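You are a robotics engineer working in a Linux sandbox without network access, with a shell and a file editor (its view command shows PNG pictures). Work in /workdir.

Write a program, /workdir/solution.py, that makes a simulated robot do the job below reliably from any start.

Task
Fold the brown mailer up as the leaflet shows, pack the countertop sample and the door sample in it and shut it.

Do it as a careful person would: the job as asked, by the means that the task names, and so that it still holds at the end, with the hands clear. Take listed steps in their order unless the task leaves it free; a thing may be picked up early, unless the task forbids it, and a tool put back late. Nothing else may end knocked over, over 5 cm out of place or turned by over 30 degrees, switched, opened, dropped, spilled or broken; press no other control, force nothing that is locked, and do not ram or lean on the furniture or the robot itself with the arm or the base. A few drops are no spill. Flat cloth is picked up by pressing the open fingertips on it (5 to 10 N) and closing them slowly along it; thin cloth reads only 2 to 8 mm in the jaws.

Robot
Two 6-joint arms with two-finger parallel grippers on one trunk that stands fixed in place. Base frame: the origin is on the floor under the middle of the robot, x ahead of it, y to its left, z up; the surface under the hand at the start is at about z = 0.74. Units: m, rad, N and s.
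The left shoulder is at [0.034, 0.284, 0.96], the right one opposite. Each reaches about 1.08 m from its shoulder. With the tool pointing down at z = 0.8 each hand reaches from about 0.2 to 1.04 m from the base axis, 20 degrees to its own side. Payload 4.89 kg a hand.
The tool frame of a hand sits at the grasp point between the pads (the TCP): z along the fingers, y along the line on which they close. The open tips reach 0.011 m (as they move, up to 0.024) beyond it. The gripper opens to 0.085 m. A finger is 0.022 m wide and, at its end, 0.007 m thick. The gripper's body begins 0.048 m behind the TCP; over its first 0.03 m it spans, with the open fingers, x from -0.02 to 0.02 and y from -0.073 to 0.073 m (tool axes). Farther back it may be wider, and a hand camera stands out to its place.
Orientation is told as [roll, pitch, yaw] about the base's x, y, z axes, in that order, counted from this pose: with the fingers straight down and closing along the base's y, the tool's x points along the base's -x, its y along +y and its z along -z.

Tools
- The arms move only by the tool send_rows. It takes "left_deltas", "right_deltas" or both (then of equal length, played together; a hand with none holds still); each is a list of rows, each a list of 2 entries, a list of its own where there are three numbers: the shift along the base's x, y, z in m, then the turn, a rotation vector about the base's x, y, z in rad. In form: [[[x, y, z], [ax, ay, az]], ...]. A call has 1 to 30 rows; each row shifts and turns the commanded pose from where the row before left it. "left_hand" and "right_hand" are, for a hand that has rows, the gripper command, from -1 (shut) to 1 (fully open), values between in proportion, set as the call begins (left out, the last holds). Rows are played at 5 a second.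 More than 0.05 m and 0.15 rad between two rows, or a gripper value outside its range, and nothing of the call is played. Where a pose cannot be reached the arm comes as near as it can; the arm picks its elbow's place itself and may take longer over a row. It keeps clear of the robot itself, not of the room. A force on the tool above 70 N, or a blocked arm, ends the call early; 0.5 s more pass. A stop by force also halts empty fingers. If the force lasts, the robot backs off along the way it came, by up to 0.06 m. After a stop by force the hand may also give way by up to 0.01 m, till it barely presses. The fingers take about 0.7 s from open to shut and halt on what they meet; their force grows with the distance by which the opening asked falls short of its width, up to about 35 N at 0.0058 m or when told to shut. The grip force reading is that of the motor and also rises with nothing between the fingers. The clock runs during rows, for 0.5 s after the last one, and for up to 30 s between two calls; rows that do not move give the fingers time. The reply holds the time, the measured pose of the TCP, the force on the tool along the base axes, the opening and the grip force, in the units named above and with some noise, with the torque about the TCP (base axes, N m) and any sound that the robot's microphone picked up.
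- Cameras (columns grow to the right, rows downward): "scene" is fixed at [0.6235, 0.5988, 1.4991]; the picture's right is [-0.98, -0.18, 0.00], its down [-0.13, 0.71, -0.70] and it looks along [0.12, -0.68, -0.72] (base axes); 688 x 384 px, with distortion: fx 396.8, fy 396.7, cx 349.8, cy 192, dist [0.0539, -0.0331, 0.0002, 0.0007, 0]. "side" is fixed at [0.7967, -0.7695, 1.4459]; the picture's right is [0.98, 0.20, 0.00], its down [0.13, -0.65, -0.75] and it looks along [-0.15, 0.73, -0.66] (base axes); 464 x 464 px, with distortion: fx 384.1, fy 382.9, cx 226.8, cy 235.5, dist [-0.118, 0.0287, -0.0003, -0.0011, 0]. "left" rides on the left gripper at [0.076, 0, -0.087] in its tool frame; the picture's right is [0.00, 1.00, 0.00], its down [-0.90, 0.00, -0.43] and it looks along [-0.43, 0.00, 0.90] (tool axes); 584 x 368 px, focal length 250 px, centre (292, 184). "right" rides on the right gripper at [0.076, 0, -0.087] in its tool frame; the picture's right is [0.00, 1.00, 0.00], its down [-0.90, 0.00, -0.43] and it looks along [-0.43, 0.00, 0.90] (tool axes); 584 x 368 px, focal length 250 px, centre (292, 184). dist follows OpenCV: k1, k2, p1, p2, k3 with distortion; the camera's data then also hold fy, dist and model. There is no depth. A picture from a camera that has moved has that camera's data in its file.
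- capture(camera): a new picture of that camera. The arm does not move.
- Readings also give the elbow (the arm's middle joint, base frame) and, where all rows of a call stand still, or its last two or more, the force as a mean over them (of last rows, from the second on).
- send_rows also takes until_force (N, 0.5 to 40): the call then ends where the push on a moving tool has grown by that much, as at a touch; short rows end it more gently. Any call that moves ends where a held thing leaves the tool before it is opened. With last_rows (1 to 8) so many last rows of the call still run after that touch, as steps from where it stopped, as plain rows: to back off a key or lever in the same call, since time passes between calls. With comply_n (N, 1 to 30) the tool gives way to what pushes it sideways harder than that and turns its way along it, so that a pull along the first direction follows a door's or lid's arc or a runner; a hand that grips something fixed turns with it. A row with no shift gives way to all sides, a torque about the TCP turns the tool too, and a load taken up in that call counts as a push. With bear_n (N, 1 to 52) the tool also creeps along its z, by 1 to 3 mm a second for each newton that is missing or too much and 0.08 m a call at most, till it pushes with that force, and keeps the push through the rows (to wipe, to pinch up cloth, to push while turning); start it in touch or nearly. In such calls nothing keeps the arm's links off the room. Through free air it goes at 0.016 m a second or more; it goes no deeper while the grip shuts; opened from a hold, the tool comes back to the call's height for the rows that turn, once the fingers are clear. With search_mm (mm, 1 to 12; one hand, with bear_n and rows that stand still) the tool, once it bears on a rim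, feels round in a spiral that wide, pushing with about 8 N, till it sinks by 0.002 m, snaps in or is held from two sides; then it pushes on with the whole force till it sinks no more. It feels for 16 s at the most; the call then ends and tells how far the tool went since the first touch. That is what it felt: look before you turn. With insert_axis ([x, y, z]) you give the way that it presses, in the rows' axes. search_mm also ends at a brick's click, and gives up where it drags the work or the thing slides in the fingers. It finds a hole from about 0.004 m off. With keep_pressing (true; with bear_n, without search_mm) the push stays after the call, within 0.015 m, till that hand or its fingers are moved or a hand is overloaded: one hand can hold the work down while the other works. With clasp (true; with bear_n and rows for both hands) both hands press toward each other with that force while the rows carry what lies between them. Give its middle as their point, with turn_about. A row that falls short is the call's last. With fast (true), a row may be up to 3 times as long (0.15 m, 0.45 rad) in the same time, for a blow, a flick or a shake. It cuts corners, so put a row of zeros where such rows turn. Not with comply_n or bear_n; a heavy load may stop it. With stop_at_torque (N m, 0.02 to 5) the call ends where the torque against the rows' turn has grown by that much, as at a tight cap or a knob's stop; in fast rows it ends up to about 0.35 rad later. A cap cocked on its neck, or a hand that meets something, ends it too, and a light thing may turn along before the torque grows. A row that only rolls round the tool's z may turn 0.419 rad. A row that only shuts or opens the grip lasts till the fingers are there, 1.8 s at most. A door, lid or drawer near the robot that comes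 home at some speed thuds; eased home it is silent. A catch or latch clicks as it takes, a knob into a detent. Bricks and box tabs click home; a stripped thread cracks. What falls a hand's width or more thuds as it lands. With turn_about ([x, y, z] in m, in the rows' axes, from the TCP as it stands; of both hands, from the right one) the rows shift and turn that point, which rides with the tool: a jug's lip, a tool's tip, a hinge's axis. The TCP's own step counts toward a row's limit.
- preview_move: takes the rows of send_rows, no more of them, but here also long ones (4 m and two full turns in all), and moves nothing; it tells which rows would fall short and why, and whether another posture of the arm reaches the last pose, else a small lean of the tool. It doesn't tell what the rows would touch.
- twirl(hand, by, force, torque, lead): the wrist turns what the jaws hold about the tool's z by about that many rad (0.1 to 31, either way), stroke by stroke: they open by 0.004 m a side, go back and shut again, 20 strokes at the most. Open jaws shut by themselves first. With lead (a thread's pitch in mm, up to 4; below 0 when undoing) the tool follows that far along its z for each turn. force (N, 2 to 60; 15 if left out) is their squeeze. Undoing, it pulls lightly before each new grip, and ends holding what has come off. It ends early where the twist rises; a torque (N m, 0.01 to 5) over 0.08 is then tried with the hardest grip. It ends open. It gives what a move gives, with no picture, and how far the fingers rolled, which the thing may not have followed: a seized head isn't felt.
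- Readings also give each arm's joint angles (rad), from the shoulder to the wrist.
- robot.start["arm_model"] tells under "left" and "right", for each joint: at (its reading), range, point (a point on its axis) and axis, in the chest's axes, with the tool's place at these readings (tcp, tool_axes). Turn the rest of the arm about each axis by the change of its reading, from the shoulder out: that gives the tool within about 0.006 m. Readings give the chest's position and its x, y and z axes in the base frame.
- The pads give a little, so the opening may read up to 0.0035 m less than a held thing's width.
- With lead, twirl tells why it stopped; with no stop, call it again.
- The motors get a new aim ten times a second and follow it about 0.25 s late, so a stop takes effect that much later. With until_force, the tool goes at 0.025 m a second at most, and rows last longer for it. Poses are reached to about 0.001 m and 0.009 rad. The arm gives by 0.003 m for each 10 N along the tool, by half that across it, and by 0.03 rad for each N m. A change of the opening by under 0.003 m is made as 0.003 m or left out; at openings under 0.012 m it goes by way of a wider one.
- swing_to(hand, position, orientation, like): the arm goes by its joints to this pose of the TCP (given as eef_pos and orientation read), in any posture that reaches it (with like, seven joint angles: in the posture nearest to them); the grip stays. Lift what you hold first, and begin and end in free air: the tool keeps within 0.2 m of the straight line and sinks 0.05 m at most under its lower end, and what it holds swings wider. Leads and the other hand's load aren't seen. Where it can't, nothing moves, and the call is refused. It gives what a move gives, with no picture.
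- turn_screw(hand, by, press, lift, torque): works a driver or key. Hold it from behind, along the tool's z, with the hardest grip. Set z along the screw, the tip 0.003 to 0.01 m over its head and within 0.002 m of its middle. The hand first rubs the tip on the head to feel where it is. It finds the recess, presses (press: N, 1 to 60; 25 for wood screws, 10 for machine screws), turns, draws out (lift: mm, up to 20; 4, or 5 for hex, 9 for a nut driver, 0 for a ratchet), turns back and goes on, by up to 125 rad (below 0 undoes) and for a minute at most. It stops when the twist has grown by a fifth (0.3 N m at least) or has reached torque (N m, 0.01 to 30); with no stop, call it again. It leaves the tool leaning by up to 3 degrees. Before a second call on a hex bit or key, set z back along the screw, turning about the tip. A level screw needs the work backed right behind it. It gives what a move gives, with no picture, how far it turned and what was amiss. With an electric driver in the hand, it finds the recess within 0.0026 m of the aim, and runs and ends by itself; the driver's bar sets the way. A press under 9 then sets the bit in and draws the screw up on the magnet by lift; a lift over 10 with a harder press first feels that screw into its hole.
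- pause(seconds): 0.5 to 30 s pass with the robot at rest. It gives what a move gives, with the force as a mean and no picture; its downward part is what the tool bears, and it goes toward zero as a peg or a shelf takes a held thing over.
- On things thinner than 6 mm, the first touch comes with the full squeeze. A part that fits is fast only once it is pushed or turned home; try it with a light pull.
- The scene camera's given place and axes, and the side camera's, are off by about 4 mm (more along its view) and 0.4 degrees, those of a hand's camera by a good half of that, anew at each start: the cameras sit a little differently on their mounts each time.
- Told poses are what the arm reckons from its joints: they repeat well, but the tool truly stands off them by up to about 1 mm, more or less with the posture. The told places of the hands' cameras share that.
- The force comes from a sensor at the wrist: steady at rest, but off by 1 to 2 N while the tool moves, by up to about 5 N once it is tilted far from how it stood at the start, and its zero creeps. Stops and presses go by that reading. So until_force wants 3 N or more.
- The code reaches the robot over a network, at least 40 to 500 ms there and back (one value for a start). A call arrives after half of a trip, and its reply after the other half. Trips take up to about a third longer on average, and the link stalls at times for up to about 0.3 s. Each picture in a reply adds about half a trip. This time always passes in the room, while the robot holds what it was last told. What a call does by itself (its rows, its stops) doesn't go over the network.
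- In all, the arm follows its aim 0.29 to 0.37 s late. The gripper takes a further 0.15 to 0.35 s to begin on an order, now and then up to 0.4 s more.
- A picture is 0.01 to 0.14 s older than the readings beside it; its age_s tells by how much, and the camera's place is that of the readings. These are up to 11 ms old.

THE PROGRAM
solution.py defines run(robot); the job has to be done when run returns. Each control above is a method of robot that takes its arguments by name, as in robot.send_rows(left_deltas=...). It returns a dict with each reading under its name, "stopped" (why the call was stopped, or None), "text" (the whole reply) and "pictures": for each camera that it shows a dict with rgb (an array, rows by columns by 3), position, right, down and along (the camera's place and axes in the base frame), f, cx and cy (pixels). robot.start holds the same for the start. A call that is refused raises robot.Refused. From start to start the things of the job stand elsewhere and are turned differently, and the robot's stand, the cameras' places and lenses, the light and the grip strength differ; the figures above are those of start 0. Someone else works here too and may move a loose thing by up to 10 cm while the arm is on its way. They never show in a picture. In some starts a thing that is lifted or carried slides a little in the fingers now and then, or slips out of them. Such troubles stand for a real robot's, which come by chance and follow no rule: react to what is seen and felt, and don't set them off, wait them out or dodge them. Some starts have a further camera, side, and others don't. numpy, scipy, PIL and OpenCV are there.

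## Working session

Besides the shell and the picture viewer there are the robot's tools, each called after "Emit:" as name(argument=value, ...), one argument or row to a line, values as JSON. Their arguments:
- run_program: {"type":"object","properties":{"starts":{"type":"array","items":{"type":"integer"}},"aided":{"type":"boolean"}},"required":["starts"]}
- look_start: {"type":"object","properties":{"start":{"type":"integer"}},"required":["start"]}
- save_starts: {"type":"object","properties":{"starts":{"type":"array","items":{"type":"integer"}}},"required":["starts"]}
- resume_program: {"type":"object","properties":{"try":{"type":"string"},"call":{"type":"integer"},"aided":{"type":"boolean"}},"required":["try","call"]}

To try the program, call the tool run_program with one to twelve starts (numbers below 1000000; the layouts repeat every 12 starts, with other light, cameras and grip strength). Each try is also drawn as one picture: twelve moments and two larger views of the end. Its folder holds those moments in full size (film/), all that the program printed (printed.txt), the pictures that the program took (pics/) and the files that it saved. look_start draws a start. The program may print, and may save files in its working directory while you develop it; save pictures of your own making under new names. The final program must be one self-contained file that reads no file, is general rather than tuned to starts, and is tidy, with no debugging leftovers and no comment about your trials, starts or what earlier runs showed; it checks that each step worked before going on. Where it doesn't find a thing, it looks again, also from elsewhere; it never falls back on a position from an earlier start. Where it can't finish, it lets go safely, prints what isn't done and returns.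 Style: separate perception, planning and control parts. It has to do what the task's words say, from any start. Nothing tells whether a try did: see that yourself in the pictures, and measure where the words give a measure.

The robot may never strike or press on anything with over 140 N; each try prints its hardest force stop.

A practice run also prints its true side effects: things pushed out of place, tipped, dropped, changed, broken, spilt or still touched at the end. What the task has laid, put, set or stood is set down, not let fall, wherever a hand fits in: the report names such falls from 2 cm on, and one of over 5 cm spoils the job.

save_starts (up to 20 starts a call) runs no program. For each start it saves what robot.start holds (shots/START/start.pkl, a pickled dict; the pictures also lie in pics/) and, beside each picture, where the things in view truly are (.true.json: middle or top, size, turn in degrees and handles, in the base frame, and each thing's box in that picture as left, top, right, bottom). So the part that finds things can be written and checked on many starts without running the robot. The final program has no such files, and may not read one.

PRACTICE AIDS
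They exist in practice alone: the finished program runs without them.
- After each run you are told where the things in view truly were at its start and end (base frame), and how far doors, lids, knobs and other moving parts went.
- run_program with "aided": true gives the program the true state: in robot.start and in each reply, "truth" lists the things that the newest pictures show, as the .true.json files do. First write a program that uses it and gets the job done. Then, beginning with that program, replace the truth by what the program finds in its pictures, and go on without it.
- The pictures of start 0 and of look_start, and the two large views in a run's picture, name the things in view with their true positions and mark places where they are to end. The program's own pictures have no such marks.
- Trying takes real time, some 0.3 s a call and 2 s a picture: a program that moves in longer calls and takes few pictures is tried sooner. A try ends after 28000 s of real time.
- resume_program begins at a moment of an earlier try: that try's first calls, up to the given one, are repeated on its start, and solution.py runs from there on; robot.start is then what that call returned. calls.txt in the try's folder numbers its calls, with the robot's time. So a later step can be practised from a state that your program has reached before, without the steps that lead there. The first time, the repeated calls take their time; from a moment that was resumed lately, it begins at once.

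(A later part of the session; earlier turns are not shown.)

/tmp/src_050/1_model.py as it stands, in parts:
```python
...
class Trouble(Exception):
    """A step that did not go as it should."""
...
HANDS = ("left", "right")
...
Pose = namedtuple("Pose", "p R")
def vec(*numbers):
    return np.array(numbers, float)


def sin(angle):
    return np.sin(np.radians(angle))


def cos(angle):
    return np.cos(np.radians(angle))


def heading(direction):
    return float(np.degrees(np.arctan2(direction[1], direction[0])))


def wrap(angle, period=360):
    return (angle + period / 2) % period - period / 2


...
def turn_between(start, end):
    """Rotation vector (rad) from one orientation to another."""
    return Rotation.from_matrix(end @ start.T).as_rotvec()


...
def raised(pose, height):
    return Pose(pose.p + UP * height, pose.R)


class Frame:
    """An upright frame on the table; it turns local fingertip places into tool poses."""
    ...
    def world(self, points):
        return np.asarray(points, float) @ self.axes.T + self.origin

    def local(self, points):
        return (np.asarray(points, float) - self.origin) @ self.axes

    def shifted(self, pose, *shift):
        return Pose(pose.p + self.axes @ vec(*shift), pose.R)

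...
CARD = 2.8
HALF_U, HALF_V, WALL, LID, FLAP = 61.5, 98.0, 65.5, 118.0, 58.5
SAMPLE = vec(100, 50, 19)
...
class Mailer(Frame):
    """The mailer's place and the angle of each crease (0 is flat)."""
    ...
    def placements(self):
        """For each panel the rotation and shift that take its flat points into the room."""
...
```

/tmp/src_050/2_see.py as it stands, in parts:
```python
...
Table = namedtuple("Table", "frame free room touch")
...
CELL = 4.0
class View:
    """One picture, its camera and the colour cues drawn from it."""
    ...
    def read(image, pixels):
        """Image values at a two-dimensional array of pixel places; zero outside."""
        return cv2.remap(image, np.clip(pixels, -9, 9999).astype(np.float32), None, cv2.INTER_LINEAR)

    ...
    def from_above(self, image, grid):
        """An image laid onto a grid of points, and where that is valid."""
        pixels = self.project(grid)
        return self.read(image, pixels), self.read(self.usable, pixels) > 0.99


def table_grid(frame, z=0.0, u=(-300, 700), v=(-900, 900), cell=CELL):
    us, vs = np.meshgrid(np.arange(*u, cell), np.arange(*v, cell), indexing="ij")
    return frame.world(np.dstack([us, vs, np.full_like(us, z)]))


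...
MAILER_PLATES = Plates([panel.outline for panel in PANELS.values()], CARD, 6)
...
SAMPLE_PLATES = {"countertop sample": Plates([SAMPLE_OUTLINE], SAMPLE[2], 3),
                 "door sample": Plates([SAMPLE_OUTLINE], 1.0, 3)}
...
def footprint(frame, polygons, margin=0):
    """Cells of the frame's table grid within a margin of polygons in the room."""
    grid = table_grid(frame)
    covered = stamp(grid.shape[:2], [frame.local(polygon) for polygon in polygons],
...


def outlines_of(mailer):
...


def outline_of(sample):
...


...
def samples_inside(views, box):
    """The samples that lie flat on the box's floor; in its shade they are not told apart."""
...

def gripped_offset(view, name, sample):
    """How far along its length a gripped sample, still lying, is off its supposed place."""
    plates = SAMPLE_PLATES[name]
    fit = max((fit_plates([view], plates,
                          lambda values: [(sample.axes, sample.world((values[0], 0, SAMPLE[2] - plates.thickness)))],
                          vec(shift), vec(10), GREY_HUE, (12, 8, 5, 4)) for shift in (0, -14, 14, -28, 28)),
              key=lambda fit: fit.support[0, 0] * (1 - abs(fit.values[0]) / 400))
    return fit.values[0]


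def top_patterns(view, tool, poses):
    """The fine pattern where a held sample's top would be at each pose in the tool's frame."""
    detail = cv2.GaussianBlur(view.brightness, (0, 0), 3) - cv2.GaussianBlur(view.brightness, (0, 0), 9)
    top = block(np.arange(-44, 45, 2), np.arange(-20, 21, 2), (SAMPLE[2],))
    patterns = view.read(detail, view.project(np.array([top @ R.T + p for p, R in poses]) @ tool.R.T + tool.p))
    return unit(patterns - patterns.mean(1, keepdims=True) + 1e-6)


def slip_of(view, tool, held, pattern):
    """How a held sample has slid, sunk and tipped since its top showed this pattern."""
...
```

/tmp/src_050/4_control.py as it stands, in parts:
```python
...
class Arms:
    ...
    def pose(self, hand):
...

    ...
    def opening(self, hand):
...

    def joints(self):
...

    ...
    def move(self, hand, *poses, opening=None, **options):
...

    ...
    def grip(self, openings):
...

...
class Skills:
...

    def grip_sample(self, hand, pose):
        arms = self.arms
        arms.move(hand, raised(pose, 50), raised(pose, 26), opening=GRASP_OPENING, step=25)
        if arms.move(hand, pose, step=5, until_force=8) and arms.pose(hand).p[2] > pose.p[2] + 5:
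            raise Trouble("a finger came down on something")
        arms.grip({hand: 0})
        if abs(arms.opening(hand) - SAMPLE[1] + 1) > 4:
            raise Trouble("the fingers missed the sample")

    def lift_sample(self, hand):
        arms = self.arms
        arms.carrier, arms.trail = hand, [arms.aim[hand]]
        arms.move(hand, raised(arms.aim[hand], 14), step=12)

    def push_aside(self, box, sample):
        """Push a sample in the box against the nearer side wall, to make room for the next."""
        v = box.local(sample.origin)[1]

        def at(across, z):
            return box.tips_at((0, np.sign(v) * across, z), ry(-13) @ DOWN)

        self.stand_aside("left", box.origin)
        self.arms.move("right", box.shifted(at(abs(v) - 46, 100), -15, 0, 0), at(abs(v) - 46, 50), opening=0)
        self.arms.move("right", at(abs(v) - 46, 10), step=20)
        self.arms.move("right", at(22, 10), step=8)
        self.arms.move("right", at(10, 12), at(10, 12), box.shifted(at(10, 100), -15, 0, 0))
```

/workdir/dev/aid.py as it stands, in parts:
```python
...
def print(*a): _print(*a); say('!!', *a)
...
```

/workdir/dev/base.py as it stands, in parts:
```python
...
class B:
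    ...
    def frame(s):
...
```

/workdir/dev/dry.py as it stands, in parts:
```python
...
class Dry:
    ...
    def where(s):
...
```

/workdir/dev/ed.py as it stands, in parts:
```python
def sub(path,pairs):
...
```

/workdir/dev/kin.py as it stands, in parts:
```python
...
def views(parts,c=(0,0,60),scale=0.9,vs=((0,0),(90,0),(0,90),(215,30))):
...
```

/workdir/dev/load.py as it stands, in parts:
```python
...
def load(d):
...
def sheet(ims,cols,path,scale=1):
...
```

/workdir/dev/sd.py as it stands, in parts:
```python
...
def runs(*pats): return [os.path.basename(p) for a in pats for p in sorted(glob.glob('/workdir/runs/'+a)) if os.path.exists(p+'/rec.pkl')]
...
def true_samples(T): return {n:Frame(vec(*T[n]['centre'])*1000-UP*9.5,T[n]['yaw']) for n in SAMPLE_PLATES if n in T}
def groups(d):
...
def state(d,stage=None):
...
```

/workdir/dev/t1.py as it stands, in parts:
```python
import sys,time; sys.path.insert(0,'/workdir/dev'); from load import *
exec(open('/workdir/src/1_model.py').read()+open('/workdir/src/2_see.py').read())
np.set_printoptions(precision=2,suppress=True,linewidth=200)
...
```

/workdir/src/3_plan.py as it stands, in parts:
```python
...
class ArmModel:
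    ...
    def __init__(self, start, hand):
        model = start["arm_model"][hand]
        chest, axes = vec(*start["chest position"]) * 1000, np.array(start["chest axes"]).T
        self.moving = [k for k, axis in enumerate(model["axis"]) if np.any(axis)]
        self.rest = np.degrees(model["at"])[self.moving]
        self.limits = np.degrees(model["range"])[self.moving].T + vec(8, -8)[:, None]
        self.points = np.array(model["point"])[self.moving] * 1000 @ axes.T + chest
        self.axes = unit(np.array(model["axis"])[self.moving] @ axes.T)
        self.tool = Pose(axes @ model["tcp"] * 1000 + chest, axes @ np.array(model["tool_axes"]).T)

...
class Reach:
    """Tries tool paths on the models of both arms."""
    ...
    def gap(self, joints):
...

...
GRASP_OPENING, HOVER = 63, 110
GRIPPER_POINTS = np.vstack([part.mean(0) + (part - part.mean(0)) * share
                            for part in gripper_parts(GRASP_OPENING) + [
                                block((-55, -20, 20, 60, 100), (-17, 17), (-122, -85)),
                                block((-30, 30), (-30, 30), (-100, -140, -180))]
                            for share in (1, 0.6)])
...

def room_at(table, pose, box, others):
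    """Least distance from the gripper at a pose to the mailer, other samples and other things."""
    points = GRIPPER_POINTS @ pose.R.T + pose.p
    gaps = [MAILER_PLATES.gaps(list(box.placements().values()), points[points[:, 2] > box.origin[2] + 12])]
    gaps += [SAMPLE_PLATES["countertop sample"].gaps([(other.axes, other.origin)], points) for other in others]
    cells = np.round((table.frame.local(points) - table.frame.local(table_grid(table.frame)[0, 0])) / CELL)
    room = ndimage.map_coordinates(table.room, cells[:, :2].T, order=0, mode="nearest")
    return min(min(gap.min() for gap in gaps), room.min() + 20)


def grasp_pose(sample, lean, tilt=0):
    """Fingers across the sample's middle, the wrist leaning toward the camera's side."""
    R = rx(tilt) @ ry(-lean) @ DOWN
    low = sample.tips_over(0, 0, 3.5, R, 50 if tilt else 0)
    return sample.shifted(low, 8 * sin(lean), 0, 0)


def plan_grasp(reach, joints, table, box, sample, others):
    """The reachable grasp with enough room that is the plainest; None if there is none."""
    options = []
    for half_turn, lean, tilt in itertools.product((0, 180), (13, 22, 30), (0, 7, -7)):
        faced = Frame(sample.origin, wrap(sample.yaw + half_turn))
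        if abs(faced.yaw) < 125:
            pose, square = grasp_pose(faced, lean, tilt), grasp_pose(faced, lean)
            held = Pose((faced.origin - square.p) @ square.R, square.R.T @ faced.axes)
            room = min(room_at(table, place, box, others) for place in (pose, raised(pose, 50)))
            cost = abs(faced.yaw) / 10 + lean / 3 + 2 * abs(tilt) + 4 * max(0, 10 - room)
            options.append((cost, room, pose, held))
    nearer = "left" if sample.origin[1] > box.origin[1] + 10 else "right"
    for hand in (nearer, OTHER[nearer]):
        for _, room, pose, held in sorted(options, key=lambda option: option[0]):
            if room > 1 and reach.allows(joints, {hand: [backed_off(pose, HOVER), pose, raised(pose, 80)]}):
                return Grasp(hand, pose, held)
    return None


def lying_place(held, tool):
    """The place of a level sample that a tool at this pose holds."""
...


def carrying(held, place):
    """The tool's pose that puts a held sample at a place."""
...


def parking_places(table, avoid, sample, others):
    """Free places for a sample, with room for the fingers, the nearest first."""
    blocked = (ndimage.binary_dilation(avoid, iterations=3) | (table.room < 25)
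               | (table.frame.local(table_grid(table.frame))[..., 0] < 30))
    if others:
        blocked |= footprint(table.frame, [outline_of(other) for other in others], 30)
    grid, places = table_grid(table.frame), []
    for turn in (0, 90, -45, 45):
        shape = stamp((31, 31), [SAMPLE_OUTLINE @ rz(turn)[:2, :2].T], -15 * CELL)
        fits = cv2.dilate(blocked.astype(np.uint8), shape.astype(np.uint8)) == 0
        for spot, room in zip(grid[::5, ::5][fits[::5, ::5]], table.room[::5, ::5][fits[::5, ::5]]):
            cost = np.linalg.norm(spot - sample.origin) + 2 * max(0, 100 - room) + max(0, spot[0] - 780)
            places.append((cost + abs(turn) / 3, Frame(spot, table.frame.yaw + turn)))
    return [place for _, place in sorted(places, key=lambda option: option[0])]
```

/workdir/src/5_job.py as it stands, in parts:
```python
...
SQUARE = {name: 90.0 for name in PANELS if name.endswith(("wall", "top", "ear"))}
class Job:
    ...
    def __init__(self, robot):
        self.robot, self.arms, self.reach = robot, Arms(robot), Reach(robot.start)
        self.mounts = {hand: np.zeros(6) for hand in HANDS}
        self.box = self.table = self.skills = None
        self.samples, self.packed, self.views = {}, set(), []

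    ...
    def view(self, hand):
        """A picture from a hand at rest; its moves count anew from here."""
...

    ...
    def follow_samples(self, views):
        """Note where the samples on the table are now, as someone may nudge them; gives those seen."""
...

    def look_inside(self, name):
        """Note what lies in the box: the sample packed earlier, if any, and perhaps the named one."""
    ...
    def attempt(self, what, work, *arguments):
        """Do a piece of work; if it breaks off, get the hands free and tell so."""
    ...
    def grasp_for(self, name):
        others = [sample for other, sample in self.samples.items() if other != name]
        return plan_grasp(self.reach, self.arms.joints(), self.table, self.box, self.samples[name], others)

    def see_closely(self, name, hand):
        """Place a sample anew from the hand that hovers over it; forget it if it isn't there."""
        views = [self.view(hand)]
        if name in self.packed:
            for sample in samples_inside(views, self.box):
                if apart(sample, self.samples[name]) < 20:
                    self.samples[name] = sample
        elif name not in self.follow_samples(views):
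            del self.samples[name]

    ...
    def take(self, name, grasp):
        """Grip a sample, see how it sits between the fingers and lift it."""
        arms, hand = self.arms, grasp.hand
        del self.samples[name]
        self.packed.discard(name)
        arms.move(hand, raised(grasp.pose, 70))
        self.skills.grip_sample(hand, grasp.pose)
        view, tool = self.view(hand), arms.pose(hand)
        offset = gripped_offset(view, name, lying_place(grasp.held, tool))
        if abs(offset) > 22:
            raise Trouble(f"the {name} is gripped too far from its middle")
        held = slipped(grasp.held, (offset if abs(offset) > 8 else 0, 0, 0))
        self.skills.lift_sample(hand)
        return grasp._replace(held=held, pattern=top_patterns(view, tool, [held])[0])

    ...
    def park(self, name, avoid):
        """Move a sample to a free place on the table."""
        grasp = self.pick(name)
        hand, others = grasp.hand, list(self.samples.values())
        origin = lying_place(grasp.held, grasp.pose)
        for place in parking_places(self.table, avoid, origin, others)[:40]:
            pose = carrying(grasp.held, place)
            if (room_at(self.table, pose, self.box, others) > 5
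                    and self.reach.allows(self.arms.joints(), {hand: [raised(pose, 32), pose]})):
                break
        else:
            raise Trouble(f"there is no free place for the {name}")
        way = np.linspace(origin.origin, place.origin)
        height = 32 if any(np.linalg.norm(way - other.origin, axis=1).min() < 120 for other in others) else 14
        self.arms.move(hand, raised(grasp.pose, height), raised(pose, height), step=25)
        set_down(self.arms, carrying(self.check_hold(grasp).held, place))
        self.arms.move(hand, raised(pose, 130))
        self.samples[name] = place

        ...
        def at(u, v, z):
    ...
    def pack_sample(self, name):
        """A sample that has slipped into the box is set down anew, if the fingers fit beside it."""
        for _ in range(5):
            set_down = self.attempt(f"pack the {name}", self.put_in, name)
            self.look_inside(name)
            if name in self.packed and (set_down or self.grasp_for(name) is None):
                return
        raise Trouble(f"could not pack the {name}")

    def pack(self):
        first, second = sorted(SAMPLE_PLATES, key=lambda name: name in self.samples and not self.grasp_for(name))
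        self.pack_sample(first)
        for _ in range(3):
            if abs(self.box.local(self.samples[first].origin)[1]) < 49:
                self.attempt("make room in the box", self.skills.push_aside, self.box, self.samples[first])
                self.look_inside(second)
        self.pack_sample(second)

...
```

```bash
cd /workdir && cat dev/sd.py | head -40; cat > dev/t14.py <<'E'
exec(open('/workdir/dev/sd.py').read())
import json
def top_strip(view, sample, length, width):
    grid = table_grid(sample, SAMPLE[2], (-length, length + 1), (-width, width + 1), 1)
    laid, _ = view.from_above(view.brightness, grid)
    return cv2.GaussianBlur(laid, (0, 0), S1) - cv2.GaussianBlur(laid, (0, 0), S2)
def off2(before, seen, view, sample):
    like = cv2.matchTemplate(top_strip(view, sample, 74, 22), top_strip(before, seen, 44, 19), cv2.TM_CCOEFF_NORMED).max(1)
    k=like.argmax(); far=np.abs(np.arange(61)-k)>6
    return k-30, like[k], like[far].max()
def pairs(d):
    out=[]; hov=None
    for tag,rs in groups(d):
        for r in rs:
            if tag=='see_closely': hov=r
            if tag=='take' and hov is not None:
                tool=Pose(*r['pose']); S=true_samples(r['truth']); n=min(S,key=lambda n:np.linalg.norm(S[n].origin-tool.p))
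                out.append((d,r['call'],n,hov['view'],true_samples(hov['truth'])[n],r['view'],S[n]))
    return out
P=sum(map(pairs,runs('039*','04*','050*')),[])
def pv(f):
    j=json.load(open(f+'.json')); j['rgb']=cv2.imread(f+'.png')[:,:,::-1]; return View(j,np.zeros(6))
s=Frame((627,-240,740),39); P.append(('1216',289,'countertop sample',pv('/workdir/runs/051_start1216/pics/283_right'),s,pv('/workdir/runs/051_start1216/pics/289_right'),s))
print('old on 1216',gripped_offset(P[-1][5],P[-1][2],s), len(P))
for S1,S2 in((1,4),(1.5,5),(2,8),(1,8)):
    A=[]
    for d,c,n,v0,s0,v1,s1 in P:
        if abs(wrap(s0.yaw-s1.yaw))>90: s0=Frame(s0.origin,s0.yaw+180)
        rs=np.array([off2(v0,s0,v1,Frame(s1.world((-k,0,0)),s1.yaw)) for k in(0,9,-16,26)]); A.append([np.abs(rs[:,0]-(0,9,-16,26)).max(),rs[:,1].min(),(rs[:,1]-rs[:,2]).min()])
    A=np.array(A); np.set_printoptions(precision=2); print(S1,S2,np.percentile(A,(0,5,50,95,100),axis=0).T.tolist() and np.percentile(A,(0,5,50,95,100),axis=0).T, A[-1])
E
python3 dev/t14.py
```

```text
"""sample data: groups of views with the true samples"""
import os; os.environ['OMP_NUM_THREADS']=os.environ['OPENBLAS_NUM_THREADS']='1'
import sys,glob,time; sys.path.insert(0,'/workdir/dev')
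from load import *; from multiprocessing import Pool
exec(''.join(open(f).read() for f in sorted(glob.glob('/workdir/src/*.py')))); cv2.setNumThreads(1)
np.set_printoptions(precision=2,suppress=True,linewidth=200)
key=lambda n:'brown mailer'+('' if n=='base' else ' '+n.replace('wing','lid wing'))
def runs(*pats): return [os.path.basename(p) for a in pats for p in sorted(glob.glob('/workdir/runs/'+a)) if os.path.exists(p+'/rec.pkl')]
def true_box(T):
    m=T.get('brown mailer')
    return m and Mailer((*vec(*m['centre'][:2])*1000,740),m['yaw']+90,{n:T[key(n)]['now'] for n in PANELS if 'now' in T.get(key(n),{})})
def true_samples(T): return {n:Frame(vec(*T[n]['centre'])*1000-UP*9.5,T[n]['yaw']) for n in SAMPLE_PLATES if n in T}
def groups(d):
    R=[r for r in load(d) if r['pose'] is not None]; mounts={r['hand']:r['mount'] for r in R}; out=[]
    for r in R:
        r['view']=View(r['pic'],mounts[r['hand']],Pose(*r['pose']),r['opening'])
        tag='survey' if r['tag'] in('find_blank','survey_once','survey') else r['tag']
        if out and out[-1][0]==tag and (tag=='survey' or (r['call']==out[-1][1][-1]['call']+1 and len(out[-1][1])<2)): out[-1][1].append(r)
        else: out.append((tag,[r]))
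    return out
def state(d,stage=None):
    f=open('/workdir/runs/'+d+'/state.pkl','rb'); s=pickle.load(f)
    return Table(Frame(*s['frame']),s['free'],s['room'].astype(float),s['touch'])
old on 1216 0.28330173066111813 35
1 4 [[0.   0.   1.   2.   2.  ]
 [0.49 0.57 0.9  0.94 0.95]
 [0.21 0.23 0.39 0.7  0.72]] [0.   0.87 0.55]
1.5 5 [[0.   0.   1.   2.   2.  ]
 [0.4  0.48 0.89 0.95 0.96]
 [0.14 0.22 0.35 0.71 0.73]] [0.   0.83 0.53]
2 8 [[ 0.    0.    1.    2.   30.  ]
 [ 0.22  0.25  0.84  0.96  0.98]
 [ 0.02  0.05  0.29  0.6   0.63]] [0.   0.72 0.46]
1 8 [[0.   0.   1.   2.   2.  ]
 [0.31 0.36 0.87 0.95 0.97]
 [0.08 0.18 0.32 0.69 0.71]] [0.   0.78 0.54]
```

```bash
cd /workdir && cat > dev/t15.py <<'E'
exec(open('/workdir/dev/sd.py').read())
import json
def pv(n,d='051_start1216',opening=50):
    f='/workdir/runs/%s/pics/%s'%(d,n); j=json.load(open(f+'.json')); j['rgb']=cv2.imread(f+'.png')[:,:,::-1]
    C=np.array([j['right'],j['down'],j['along']]).T; a=np.degrees(np.arctan2(0.43,0.9)); Ct=np.array([[0,1,0],[-cos(a),0,-sin(a)],[-sin(a),0,cos(a)]]).T
    R=Rotation.from_matrix(C@Ct.T).as_matrix(); tool=Pose(vec(*j['position'])*1000-R@vec(76,0,-87),R)
    return View(j,np.zeros(6),tool,opening),tool
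if __name__=='__main__':
  for n in('289_right','293_right','296_right','346_right','350_right','353_right'): print(n,pv(n)[1].p, heading(-pv(n)[1].R[:,0]))
  v0,t0=pv('289_right'); s=Frame((627,-240,740),39); print('grip at',s.local(t0.p))
  for dx in(-2,-1,0,1,2):
    print([round(gripped_offset(v0,'countertop sample',Frame(s.world((dx,dy,0)),39))+dx,1) for dy in(-2,0,2)],end=' ')
  held=Pose((s.origin-t0.p)@t0.R,t0.R.T@s.axes); pat=top_patterns(v0,t0,[held])[0]
  for n in('293_right','296_right'):
    v,t=pv(n); print(n,slip_of(v,t,held,pat),top_patterns(v,t,[held])[0]@pat)
E
python3 dev/t15.py
```

```text
289_right [ 627.2  -242.31  769.51] 38.97061236812615
293_right [ 625.91 -157.56  802.66] -0.5655391199143306
296_right [642.18  79.97 850.  ] -0.23694968584699788
346_right [ 746.98 -184.93  769.57] 23.231221387434047
350_right [ 637.51 -157.18  802.2 ] -0.3673654290502326
353_right [652.63  34.02 850.23] -0.4181040971902632
grip at [-1.3  -1.92 29.51]
[np.float64(0.3), np.float64(0.3), np.float64(0.3)] [np.float64(0.3), np.float64(0.3), np.float64(0.3)] [np.float64(0.3), np.float64(0.3), np.float64(0.3)] [np.float64(0.3), np.float64(0.3), np.float64(0.3)] [np.float64(0.3), np.float64(0.3), np.float64(0.3)] 293_right [0. 0. 0.] 0.92545533
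296_right [0. 0. 0.] 0.8225602
```

```bash
cd /workdir && cat > dev/t16.py <<'E'
__name__='x'; exec(open('/workdir/dev/t15.py').read())
for n in('280_right','305_right','313_right','331_right'): print(n,pv(n)[1].p)
v0,t0=pv('289_right'); rng=np.random.default_rng(0); out=[]
for k in range(40):
    v0.mount=np.r_[rng.normal(0,1.5,3),rng.normal(0,.25,3)]
    s=Frame(Frame((627,-240,740),39).world((rng.normal(0,1),-1.9,rng.normal(0,1))),39)
    out.append(round(float(gripped_offset(v0,'countertop sample',s))))
print(out)
E
python3 dev/t16.py
```

```text
280_right [585.87 -66.52 994.69]
305_right [588.51 -67.01 994.27]
313_right [588.72 -67.42 994.07]
331_right [588.52 -66.59 994.86]
[-2, 0, 0, 13, -1, -3, 4, 0, -5, -5, -2, 1, 0, -2, 0, 4, -3, 0, -1, 2, 0, 2, 12, 3, -1, 10, 1, -5, 4, 14, -5, -5, 0, -2, -2, 1, 2, 13, 12, -4]
```

```bash
cd /workdir && cat > dev/t17.py <<'E'
exec(open('/workdir/dev/sd.py').read())
ims=[]
for d in sys.argv[1:]:
    f=open('/workdir/runs/'+d+'/state.pkl','rb'); S=[]
    while True:
        try: S.append(pickle.load(f))
        except EOFError: break
    s=[x for x in S if x['stage']<=8][-1]; table=Table(Frame(*s['frame']),s['free'],s['room'].astype(float),s['touch'])
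    box=Mailer(*s['box']); box=Mailer((655,box.origin[1],740),0,SQUARE); reach=Reach(s['start']); samples={n:Frame(*f) for n,f in s['samples'].items()}
    J={h:np.degrees(s['start']['arm_model'][h]['at']) for h in HANDS}
    im=np.dstack([np.where(table.free,200,60).astype(np.uint8)]*3).copy(); im[footprint(table.frame,outlines_of(box))]=(160,120,60)
    for n,x in samples.items():
        im[footprint(table.frame,[outline_of(x)])]=(0,150,0)
    for n,x in samples.items():
        g=plan_grasp(reach,J,table,box,x,[o for m,o in samples.items() if m!=n])
        if g is None: print(d,n,None); continue
        P=GRIPPER_POINTS@g.pose.R.T+g.pose.p; c=np.round((table.frame.local(P)-table.frame.local(table_grid(table.frame)[0,0]))/CELL).astype(int)
        im[c[:,0],c[:,1]]=(255,0,0) if n[0]=='c' else (0,0,255); print(d,n[:4],g.hand,round(heading(-g.pose.R[:,0])),'lean',round(np.degrees(np.arccos(-g.pose.R[2,2]))),'room',table.room[c[:,0],c[:,1]].min())
    n=int(1/CELL*1000); im=im[int(250/CELL):int(850/CELL),int(250/CELL):int(1150/CELL)][::-1,::-1].copy(); cv2.putText(im,d,(3,12),0,0.4,(255,255,0),1); ims.append(im)
sheet(ims,4,'s.png',300/ims[0].shape[1])
E
python3 dev/t17.py 049_start81 049_start83 049_start74 049_start75 050_start80 050_start78 050_start73 050_start72 040_start28 040_start29 040_start31 040_start34 | tr '\n' ';'
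```

```text
049_start81 door right -35 lean 13 room 31.0;049_start81 coun right 81 lean 13 room 0.0;049_start83 coun right -53 lean 13 room 68.0;049_start83 door right 3 lean 13 room 80.0;049_start74 door right -28 lean 13 room 25.0;049_start74 coun right 0 lean 13 room 56.0;049_start75 door right 4 lean 13 room 44.0;049_start75 coun right 0 lean 13 room 92.0;050_start80 door right -51 lean 13 room 88.0;050_start80 coun right 2 lean 13 room 80.0;050_start78 door right 0 lean 13 room 80.0;050_start78 coun right 0 lean 13 room 43.0;050_start73 door right 0 lean 13 room 62.0;050_start73 coun right -90 lean 13 room 24.0;050_start72 coun right -58 lean 13 room 30.0;050_start72 door right 0 lean 13 room 85.0;040_start28 coun right 39 lean 13 room 11.0;040_start28 door right 0 lean 13 room 48.0;040_start29 door right -53 lean 13 room 31.0;040_start29 coun left 79 lean 13 room 0.0;040_start31 coun right 6 lean 13 room 12.0;040_start31 door right 0 lean 13 room 62.0;040_start34 door right 90 lean 13 room 20.0;040_start34 coun left 79 lean 13 room 0.0;
```

View /workdir/v/s.png

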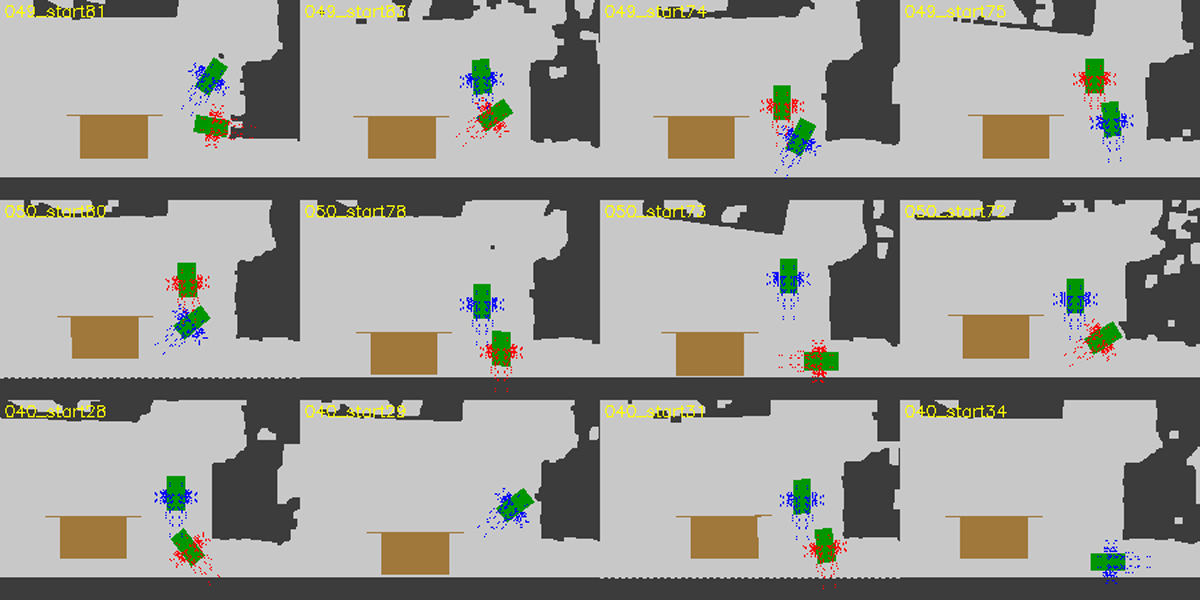

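```bash
cd /workdir && python3 - <<'E'
exec(open('/workdir/dev/ed.py').read())
sub('/workdir/src/2_see.py',[
(('def gripped_offset(','def top_patterns('),'''def top_strip(view, sample, length, width):
    """The fine pattern in the plane of a sample's top, one cell to the millimetre."""
    grid = table_grid(sample, SAMPLE[2], (-length, length + 1), (-width, width + 1), 1)
    laid, _ = view.from_above(view.brightness, grid)
    return cv2.GaussianBlur(laid, (0, 0), 1) - cv2.GaussianBlur(laid, (0, 0), 4)


def gripped_offset(earlier, seen, view, supposed, reach=45):
    """How far along its length a gripped sample is off its supposed place; inf if it isn't known again.

    Its top is compared with an earlier view, in which it lay at the place seen.
    """
    seen = Frame(seen.origin, supposed.yaw + wrap(seen.yaw - supposed.yaw, 180))
    likeness = cv2.matchTemplate(top_strip(view, supposed, 44 + reach, 22), top_strip(earlier, seen, 44, 19),
                                 cv2.TM_CCOEFF_NORMED).max(1)
    return likeness.argmax() - reach if likeness.max() > 0.3 else np.inf


'''),
])
sub('/workdir/src/3_plan.py',[
(('def room_at(','def grasp_pose('),'''def room_at(pose, box, others):
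    """Least distance from the gripper at a pose to the mailer and the other samples."""
    points = GRIPPER_POINTS @ pose.R.T + pose.p
    gaps = [MAILER_PLATES.gaps(list(box.placements().values()), points[points[:, 2] > box.origin[2] + 12])]
    gaps += [SAMPLE_PLATES["countertop sample"].gaps([(other.axes, other.origin)], points) for other in others]
    return min(gap.min() for gap in gaps)


def crowding(table, pose):
    """How much the gripper at a pose comes near or over what else stands on the table; 0 if not at all."""
    points = GRIPPER_POINTS @ pose.R.T + pose.p
    cells = np.round((table.frame.local(points) - table.frame.local(table_grid(table.frame)[0, 0])) / CELL)
    room = ndimage.map_coordinates(table.room, cells[:, :2].T, order=0, mode="nearest")
    return max(0, 20 - room.min()) + 100 * (room == 0).mean()


def likeness_to(blocked, pose):
    """How much a pose is like those at which the hand was stopped before."""
    turns = [np.degrees(np.linalg.norm(turn_between(other.R, pose.R)))
             for other in blocked if np.linalg.norm(other.p - pose.p) < 25]
    return sum((turn < 60) + (turn < 5) for turn in turns)


'''),
('def plan_grasp(reach, joints, table, box, sample, others):','def plan_grasp(reach, joints, table, box, sample, others, blocked):'),
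('''            room = min(room_at(table, place, box, others) for place in (pose, raised(pose, 50)))
            cost = abs(faced.yaw) / 10 + lean / 3 + 2 * abs(tilt) + 4 * max(0, 10 - room)
''','''            room = min(room_at(place, box, others) for place in (pose, raised(pose, 50)))
            cost = (abs(faced.yaw) / 10 + lean / 3 + 2 * abs(tilt) + 4 * max(0, 10 - room)
                    + crowding(table, pose) + 30 * likeness_to(blocked, pose))
'''),
('''def parking_places(''','''def lies_clear(box, sample):
    """Whether a sample in the box leaves room for the tuck flap and the wings to come down."""
    u, v, _ = box.local(outline_of(sample)).T
    return u.min() > -HALF_U + 7 and np.abs(v).max() < HALF_V - 13


def parking_places('''),
])
sub('/workdir/src/4_control.py',[
('at(22, 10), step=8','at(17, 10), step=8'),
('at(10, 12), at(10, 12), box.shifted(at(10, 100), -15, 0, 0)','at(5, 12), at(5, 12), box.shifted(at(5, 100), -15, 0, 0)'),
])
sub('/workdir/src/5_job.py',[
('self.samples, self.packed, self.views = {}, set(), []','self.samples, self.packed, self.views, self.blocked = {}, set(), [], []'),
('''        return plan_grasp(self.reach, self.arms.joints(), self.table, self.box, self.samples[name], others)
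''','''        return plan_grasp(self.reach, self.arms.joints(), self.table, self.box, self.samples[name], others,
                          self.blocked)
'''),
('''        views = [self.view(hand)]
        if name in self.packed:
            for sample in samples_inside(views, self.box):''','''        self.views = [self.view(hand)]
        if name in self.packed:
            for sample in samples_inside(self.views, self.box):'''),
('elif name not in self.follow_samples(views):','elif name not in self.follow_samples(self.views):'),
('''        arms, hand = self.arms, grasp.hand
        del self.samples[name]
''','''        arms, hand, seen = self.arms, grasp.hand, self.samples.pop(name)
'''),
('''        arms.move(hand, raised(grasp.pose, 70))
        self.skills.grip_sample(hand, grasp.pose)
''','''        try:
            self.skills.lower_onto_sample(hand, grasp.pose)
        except Trouble:
            self.blocked.append(grasp.pose)
            raise
        self.skills.grip_sample(hand)
'''),
('gripped_offset(view, name, lying_place(grasp.held, tool))','gripped_offset(self.views[0], seen, view, lying_place(grasp.held, tool))'),
('(offset if abs(offset) > 8 else 0, 0, 0)','(offset if abs(offset) > 4 else 0, 0, 0)'),
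('''            if (room_at(self.table, pose, self.box, others) > 5
''','''            if (room_at(pose, self.box, others) > 5 and crowding(self.table, pose) < 20
'''),
('''        """A sample that has slipped into the box is set down anew, if the fingers fit beside it."""
        for _ in range(5):
            set_down = self.attempt(f"pack the {name}", self.put_in, name)
            self.look_inside(name)
            if name in self.packed and (set_down or self.grasp_for(name) is None):
                return
''','''        """One that has slipped into the box or lies badly is set down anew, if the fingers fit beside it."""
        for _ in range(7):
            placed = self.attempt(f"pack the {name}", self.put_in, name)
            self.look_inside(name)
            if name in self.packed and (placed and lies_clear(self.box, self.samples[name])
                                        or self.grasp_for(name) is None):
                return
'''),
('origin)[1]) < 49:','origin)[1]) < 46:'),
])
sub('/workdir/src/4_control.py',[
(('    def grip_sample(','    def lift_sample('),'''    def lower_onto_sample(self, hand, pose):
        arms = self.arms
        arms.move(hand, raised(pose, 70))
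        arms.move(hand, raised(pose, 50), raised(pose, 26), opening=GRASP_OPENING, step=25)
        if arms.move(hand, pose, step=5, until_force=8) and arms.pose(hand).p[2] > pose.p[2] + 5:
            raise Trouble("the hand came down on something")

    def grip_sample(self, hand):
        self.arms.grip({hand: 0})
        if abs(self.arms.opening(hand) - SAMPLE[1] + 1) > 4:
            raise Trouble("the fingers missed the sample")

'''),
])
sub('/workdir/dev/t17.py',[('if m!=n])','if m!=n],[])')])
E
grep -n "gripped_offset\|room_at\|plan_grasp" dev/dry.py src/*.py | cut -c1-170; sed -n '/def outline_of/,/^$/p' src/2_see.py; python3 dev/t17.py 049_start81 049_start83 049_start74 049_start75 050_start80 050_start78 050_start73 050_start72 040_start28 040_start29 040_start31 040_start34 | tr '\n' ';'
```

```text
dev/dry.py:68:def gripped_offset(*a): return 0
src/2_see.py:507:def gripped_offset(earlier, seen, view, supposed, reach=45):
src/3_plan.py:252:def room_at(pose, box, others):
src/3_plan.py:282:def plan_grasp(reach, joints, table, box, sample, others, blocked):
src/3_plan.py:290:            room = min(room_at(place, box, others) for place in (pose, raised(pose, 50)))
src/5_job.py:162:        return plan_grasp(self.reach, self.arms.joints(), self.table, self.box, self.samples[name], others,
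src/5_job.py:206:        offset = gripped_offset(self.views[0], seen, view, lying_place(grasp.held, tool))
src/5_job.py:228:            if (room_at(pose, self.box, others) > 5 and crowding(self.table, pose) < 20
def outline_of(sample):
    return sample.world(np.c_[SAMPLE_OUTLINE, np.zeros(4)])

049_start81 door right -35 lean 13 room 31.0;049_start81 coun right -99 lean 13 room 29.0;049_start83 coun right -53 lean 13 room 68.0;049_start83 door right 3 lean 13 room 80.0;049_start74 door right -28 lean 13 room 25.0;049_start74 coun right 0 lean 13 room 56.0;049_start75 door right 4 lean 13 room 44.0;049_start75 coun right 0 lean 13 room 92.0;050_start80 door right -51 lean 13 room 88.0;050_start80 coun right 2 lean 13 room 80.0;050_start78 door right 0 lean 13 room 80.0;050_start78 coun right 0 lean 13 room 43.0;050_start73 door right 0 lean 13 room 62.0;050_start73 coun right -90 lean 13 room 24.0;050_start72 coun right -58 lean 13 room 30.0;050_start72 door right 0 lean 13 room 85.0;040_start28 coun right 39 lean 13 room 11.0;040_start28 door right 0 lean 13 room 48.0;040_start29 door right -53 lean 13 room 31.0;040_start29 coun left 79 lean 30 room 0.0;040_start31 coun right 6 lean 30 room 20.0;040_start31 door right 0 lean 13 room 62.0;040_start34 door right 90 lean 13 room 20.0;040_start34 coun left 79 lean 13 room 0.0;
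```

```bash
cd /workdir && cat > dev/t18.py <<'E'
exec(open('/workdir/dev/t14.py').read().split("print('old")[0])
rng=np.random.default_rng(0); A=[]
for d,c,n,v0,s0,v1,s1 in P:
    for rep in range(3):
        e=np.r_[rng.normal(0,1,3),rng.normal(0,.15,3)]; v0.mount=v0.mount+e; v1.mount=v1.mount+e
        s0e=Frame(s0.world((rng.normal(0,1),rng.normal(0,1),0)),s0.yaw+rng.normal(0,1))
        A.append([gripped_offset(v0,s0e,v1,Frame(s1.world((-k,0,rng.normal(0,.7))),s1.yaw))-k for k in(0,9,-16,35,-35,58,-58)])
        v0.mount=v0.mount-e; v1.mount=v1.mount-e
A=np.array(A); print(np.abs(A[:,:5]).max(0), (np.abs(A[:,:5])>4).mean(0), 'far accepted',(np.abs(A[:,5:]+(58,-58))<=22).mean(0))
box=Mailer((0,0,0),0,SQUARE); s=Frame((0,0,0),0)
for lean in(13,22,30):
    sq=grasp_pose(s,lean); held=Pose((s.origin-sq.p)@sq.R,sq.R.T@s.axes)
    print(lean,[round(room_at(raised(carrying(held,Frame((2,23,CARD),0)),z),box,[]),1) for z in(0,30,72)])
E
python3 dev/t18.py
```

```text
Traceback (most recent call last):
  File "/workdir/dev/t18.py", line 7, in <module>
    A.append([gripped_offset(v0,s0e,v1,Frame(s1.world((-k,0,rng.normal(0,.7))),s1.yaw))-k for k in(0,9,-16,35,-35,58,-58)])
              ~~~~~~~~~~~~~~^^^^^^^^^^^^^^^^^^^^^^^^^^^^^^^^^^^^^^^^^^^^^^^^^^^^^^^^^^^
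  File "<string>", line 744, in gripped_offset
  File "<string>", line 6, in top_strip
NameError: name 'S1' is not defined. Did you mean: 's1'?
```

```bash
cd /workdir && sed -i '1a S1,S2=1,4' dev/t18.py && python3 dev/t18.py
```

```text
[5. 5. 4. 5. 4.] [0.01 0.01 0.   0.01 0.  ] far accepted [0. 0.]
13 [np.float64(3.6), np.float64(13.1), np.float64(27.3)]
22 [np.float64(3.6), np.float64(10.8), np.float64(32.9)]
30 [np.float64(3.6), np.float64(8.1), np.float64(32.7)]
```

```bash
cd /workdir && sed -i 's/offset if abs(offset) > 4 else 0/offset if abs(offset) > 5 else 0/' src/5_job.py && ./mk && python3 dev/dry.py 036_start3 | tail -2
grep -B7 -A3 "STOP" runs/041_start49/log.txt | grep -B7 -A3 "slide_blank.*STOP" | cut -c1-230;  grep -B3 -A2 "slide_blank.*STOP" runs/038_start1/log.txt | cut -c1-230; grep slide_blank runs/050_start73/log.txt | cut -c1-150 | head -24
```

```text
Not done: shut the lid.
calls 272 robot time 531 cpu 9
49 84s look: l [116 169 254] F[0 -2 0] o85 r [-106 57 254] F[1 2 1] o85 |
   LOOK 0.1s [638.7 226.1] 64.0 
   err [ 0.4 -0.6] 0.0 
52 88s slide_blank: l [139 143 84] F[0 0 0] o0 r [-81 -167 83] F[1 1 0] o0 |
53 89s slide_blank: l [138 143 39] F[0 0 0] o0 r [-81 -166 39] F[1 2 1] o0 |
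54 90s slide_blank: l [139 143 25] F[0 0 0] o0 r [-81 -166 24] F[0 1 0] o0 |
55 92s slide_blank: l [137 131 24] F[0 2 3] o0 r [-75 -161 24] F[-1 -1 5] o0 |
56 94s slide_blank: l [166 112 24] F[0 0 0] o0 r [-105 -125 24] F[-1 2 2] o0 | brown@[625 243 742 -38 0] STOP stopped in row 8 (left hand): the force on the tool passed i
!! lay the blank out: stopped in row 8 (left hand): the force on the tool passed its limit at 70 N (the readings are from after the stop); the commanded pose is now the measured one
57 96s attempt: l [166 112 49] F[0 0 -1] o0 |
58 97s attempt: r [-105 -125 48] F[1 0 0] o0 |
84 132s slide_blank: l [81 166 39] F[1 0 0] o0 r [-81 -165 38] F[0 0 0] o0 |
85 134s slide_blank: l [81 166 24] F[0 0 0] o0 r [-81 -165 24] F[0 0 0] o0 |
86 135s slide_blank: l [74 160 22] F[1 0 0] o0 r [-76 -160 24] F[-2 -2 3] o0 |
87 139s slide_blank: l [150 134 24] F[-1 0 1] o0 r [-136 -73 24] F[-1 1 2] o0 | brown@[608 120 742 -60 0] STOP stopped in row 15 (left hand): the force on the tool passed
!! lay the blank out: the arm was stopped: stopped in row 15 (left hand): the force on the tool passed its limit at 70 N (the readings are from after the stop); the commanded pose is now the measured one
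88 141s back_away: l [152 134 24] F[3 1 1] o14 r [-137 -74 25] F[-3 -2 1] o15 | brown@[610 119 742 -60 0]
56 95s slide_blank: l [81 -166 82] F[0 -1 0] o0 r [-80 166 83] F[0 0 0] o0 |
57 96s slide_blank: l [81 -166 38] F[0 0 -1] o0 r [-80 166 39] F[1 1 0] o0 |
58 98s slide_blank: l [81 -166 24] F[0 -1 0] o0 r [-80 166 25] F[1 1 0] o0 |
59 99s slide_blank: l [76 -161 24] F[2 -3 4] o0 r [-74 160 24] F[-1 1 2] o0 |
60 106s slide_blank: l [-115 -13 24] F[2 -3 5] o0 r [47 300 23] F[1 0 0] o0 | brown@[665 107 741 -5 0]
61 109s slide_blank: l [-159 63 24] F[1 -3 6] o0 r [124 275 23] F[0 1 0] o0 | brown@[636 99 742 -31 0]
62 110s slide_blank: l [-162 63 24] F[3 3 7] o0 r [126 278 24] F[0 1 0] o0 |
63 112s slide_blank: l [-162 61 82] F[1 0 0] o0 r [126 278 83] F[1 1 -1] o0 |
67 120s slide_blank: l [137 142 83] F[0 0 0] o0 r [-81 -166 83] F[0 1 0] o0 |
68 121s slide_blank: l [137 142 39] F[0 -1 1] o0 r [-81 -166 38] F[0 0 0] o0 |
69 123s slide_blank: l [138 142 25] F[0 0 0] o0 r [-81 -166 25] F[0 1 0] o0 |
70 124s slide_blank: l [135 130 24] F[1 1 3] o0 r [-75 -161 24] F[-3 -1 5] o0 |
71 130s slide_blank: l [210 5 24] F[-1 3 3] o0 r [-147 37 22] F[-1 1 1] o0 | brown@[611 152 742 -88 0]
72 131s slide_blank: l [214 6 24] F[-2 -1 3] o0 r [-151 38 22] F[0 1 0] o0 |
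73 133s slide_blank: l [215 7 83] F[1 0 0] o0 r [-151 38 82] F[0 0 0] o0 |
77 138s slide_blank: l [80 166 83] F[0 0 0] o0 r [80 -166 83] F[-1 0 0] o0 |
78 139s slide_blank: l [80 166 39] F[0 0 1] o0 r [79 -166 39] F[-1 0 0] o0 |
79 141s slide_blank: l [80 166 25] F[0 0 0] o0 r [80 -166 25] F[-1 0 0] o0 |
80 142s slide_blank: l [75 161 24] F[0 2 2] o0 r [74 -160 24] F[0 -1 2] o0 |
81 144s slide_blank: l [64 158 24] F[2 1 3] o0 r [52 -162 24] F[3 0 4] o0 | brown@[596 153 742 -90 0]
82 145s slide_blank: l [67 160 24] F[-3 -2 4] o0 r [53 -164 24] F[-2 2 2] o0 |
83 146s slide_blank: l [67 161 82] F[0 -1 0] o0 r [54 -165 83] F[-1 0 0] o0 |
```

```bash
cd /workdir && ./mk final && cp -r src /tmp/src_052 && python3 -c "print([n%12 for n in (1221,1228,1229,1231)])"
```

```text
[9, 4, 5, 7]
```

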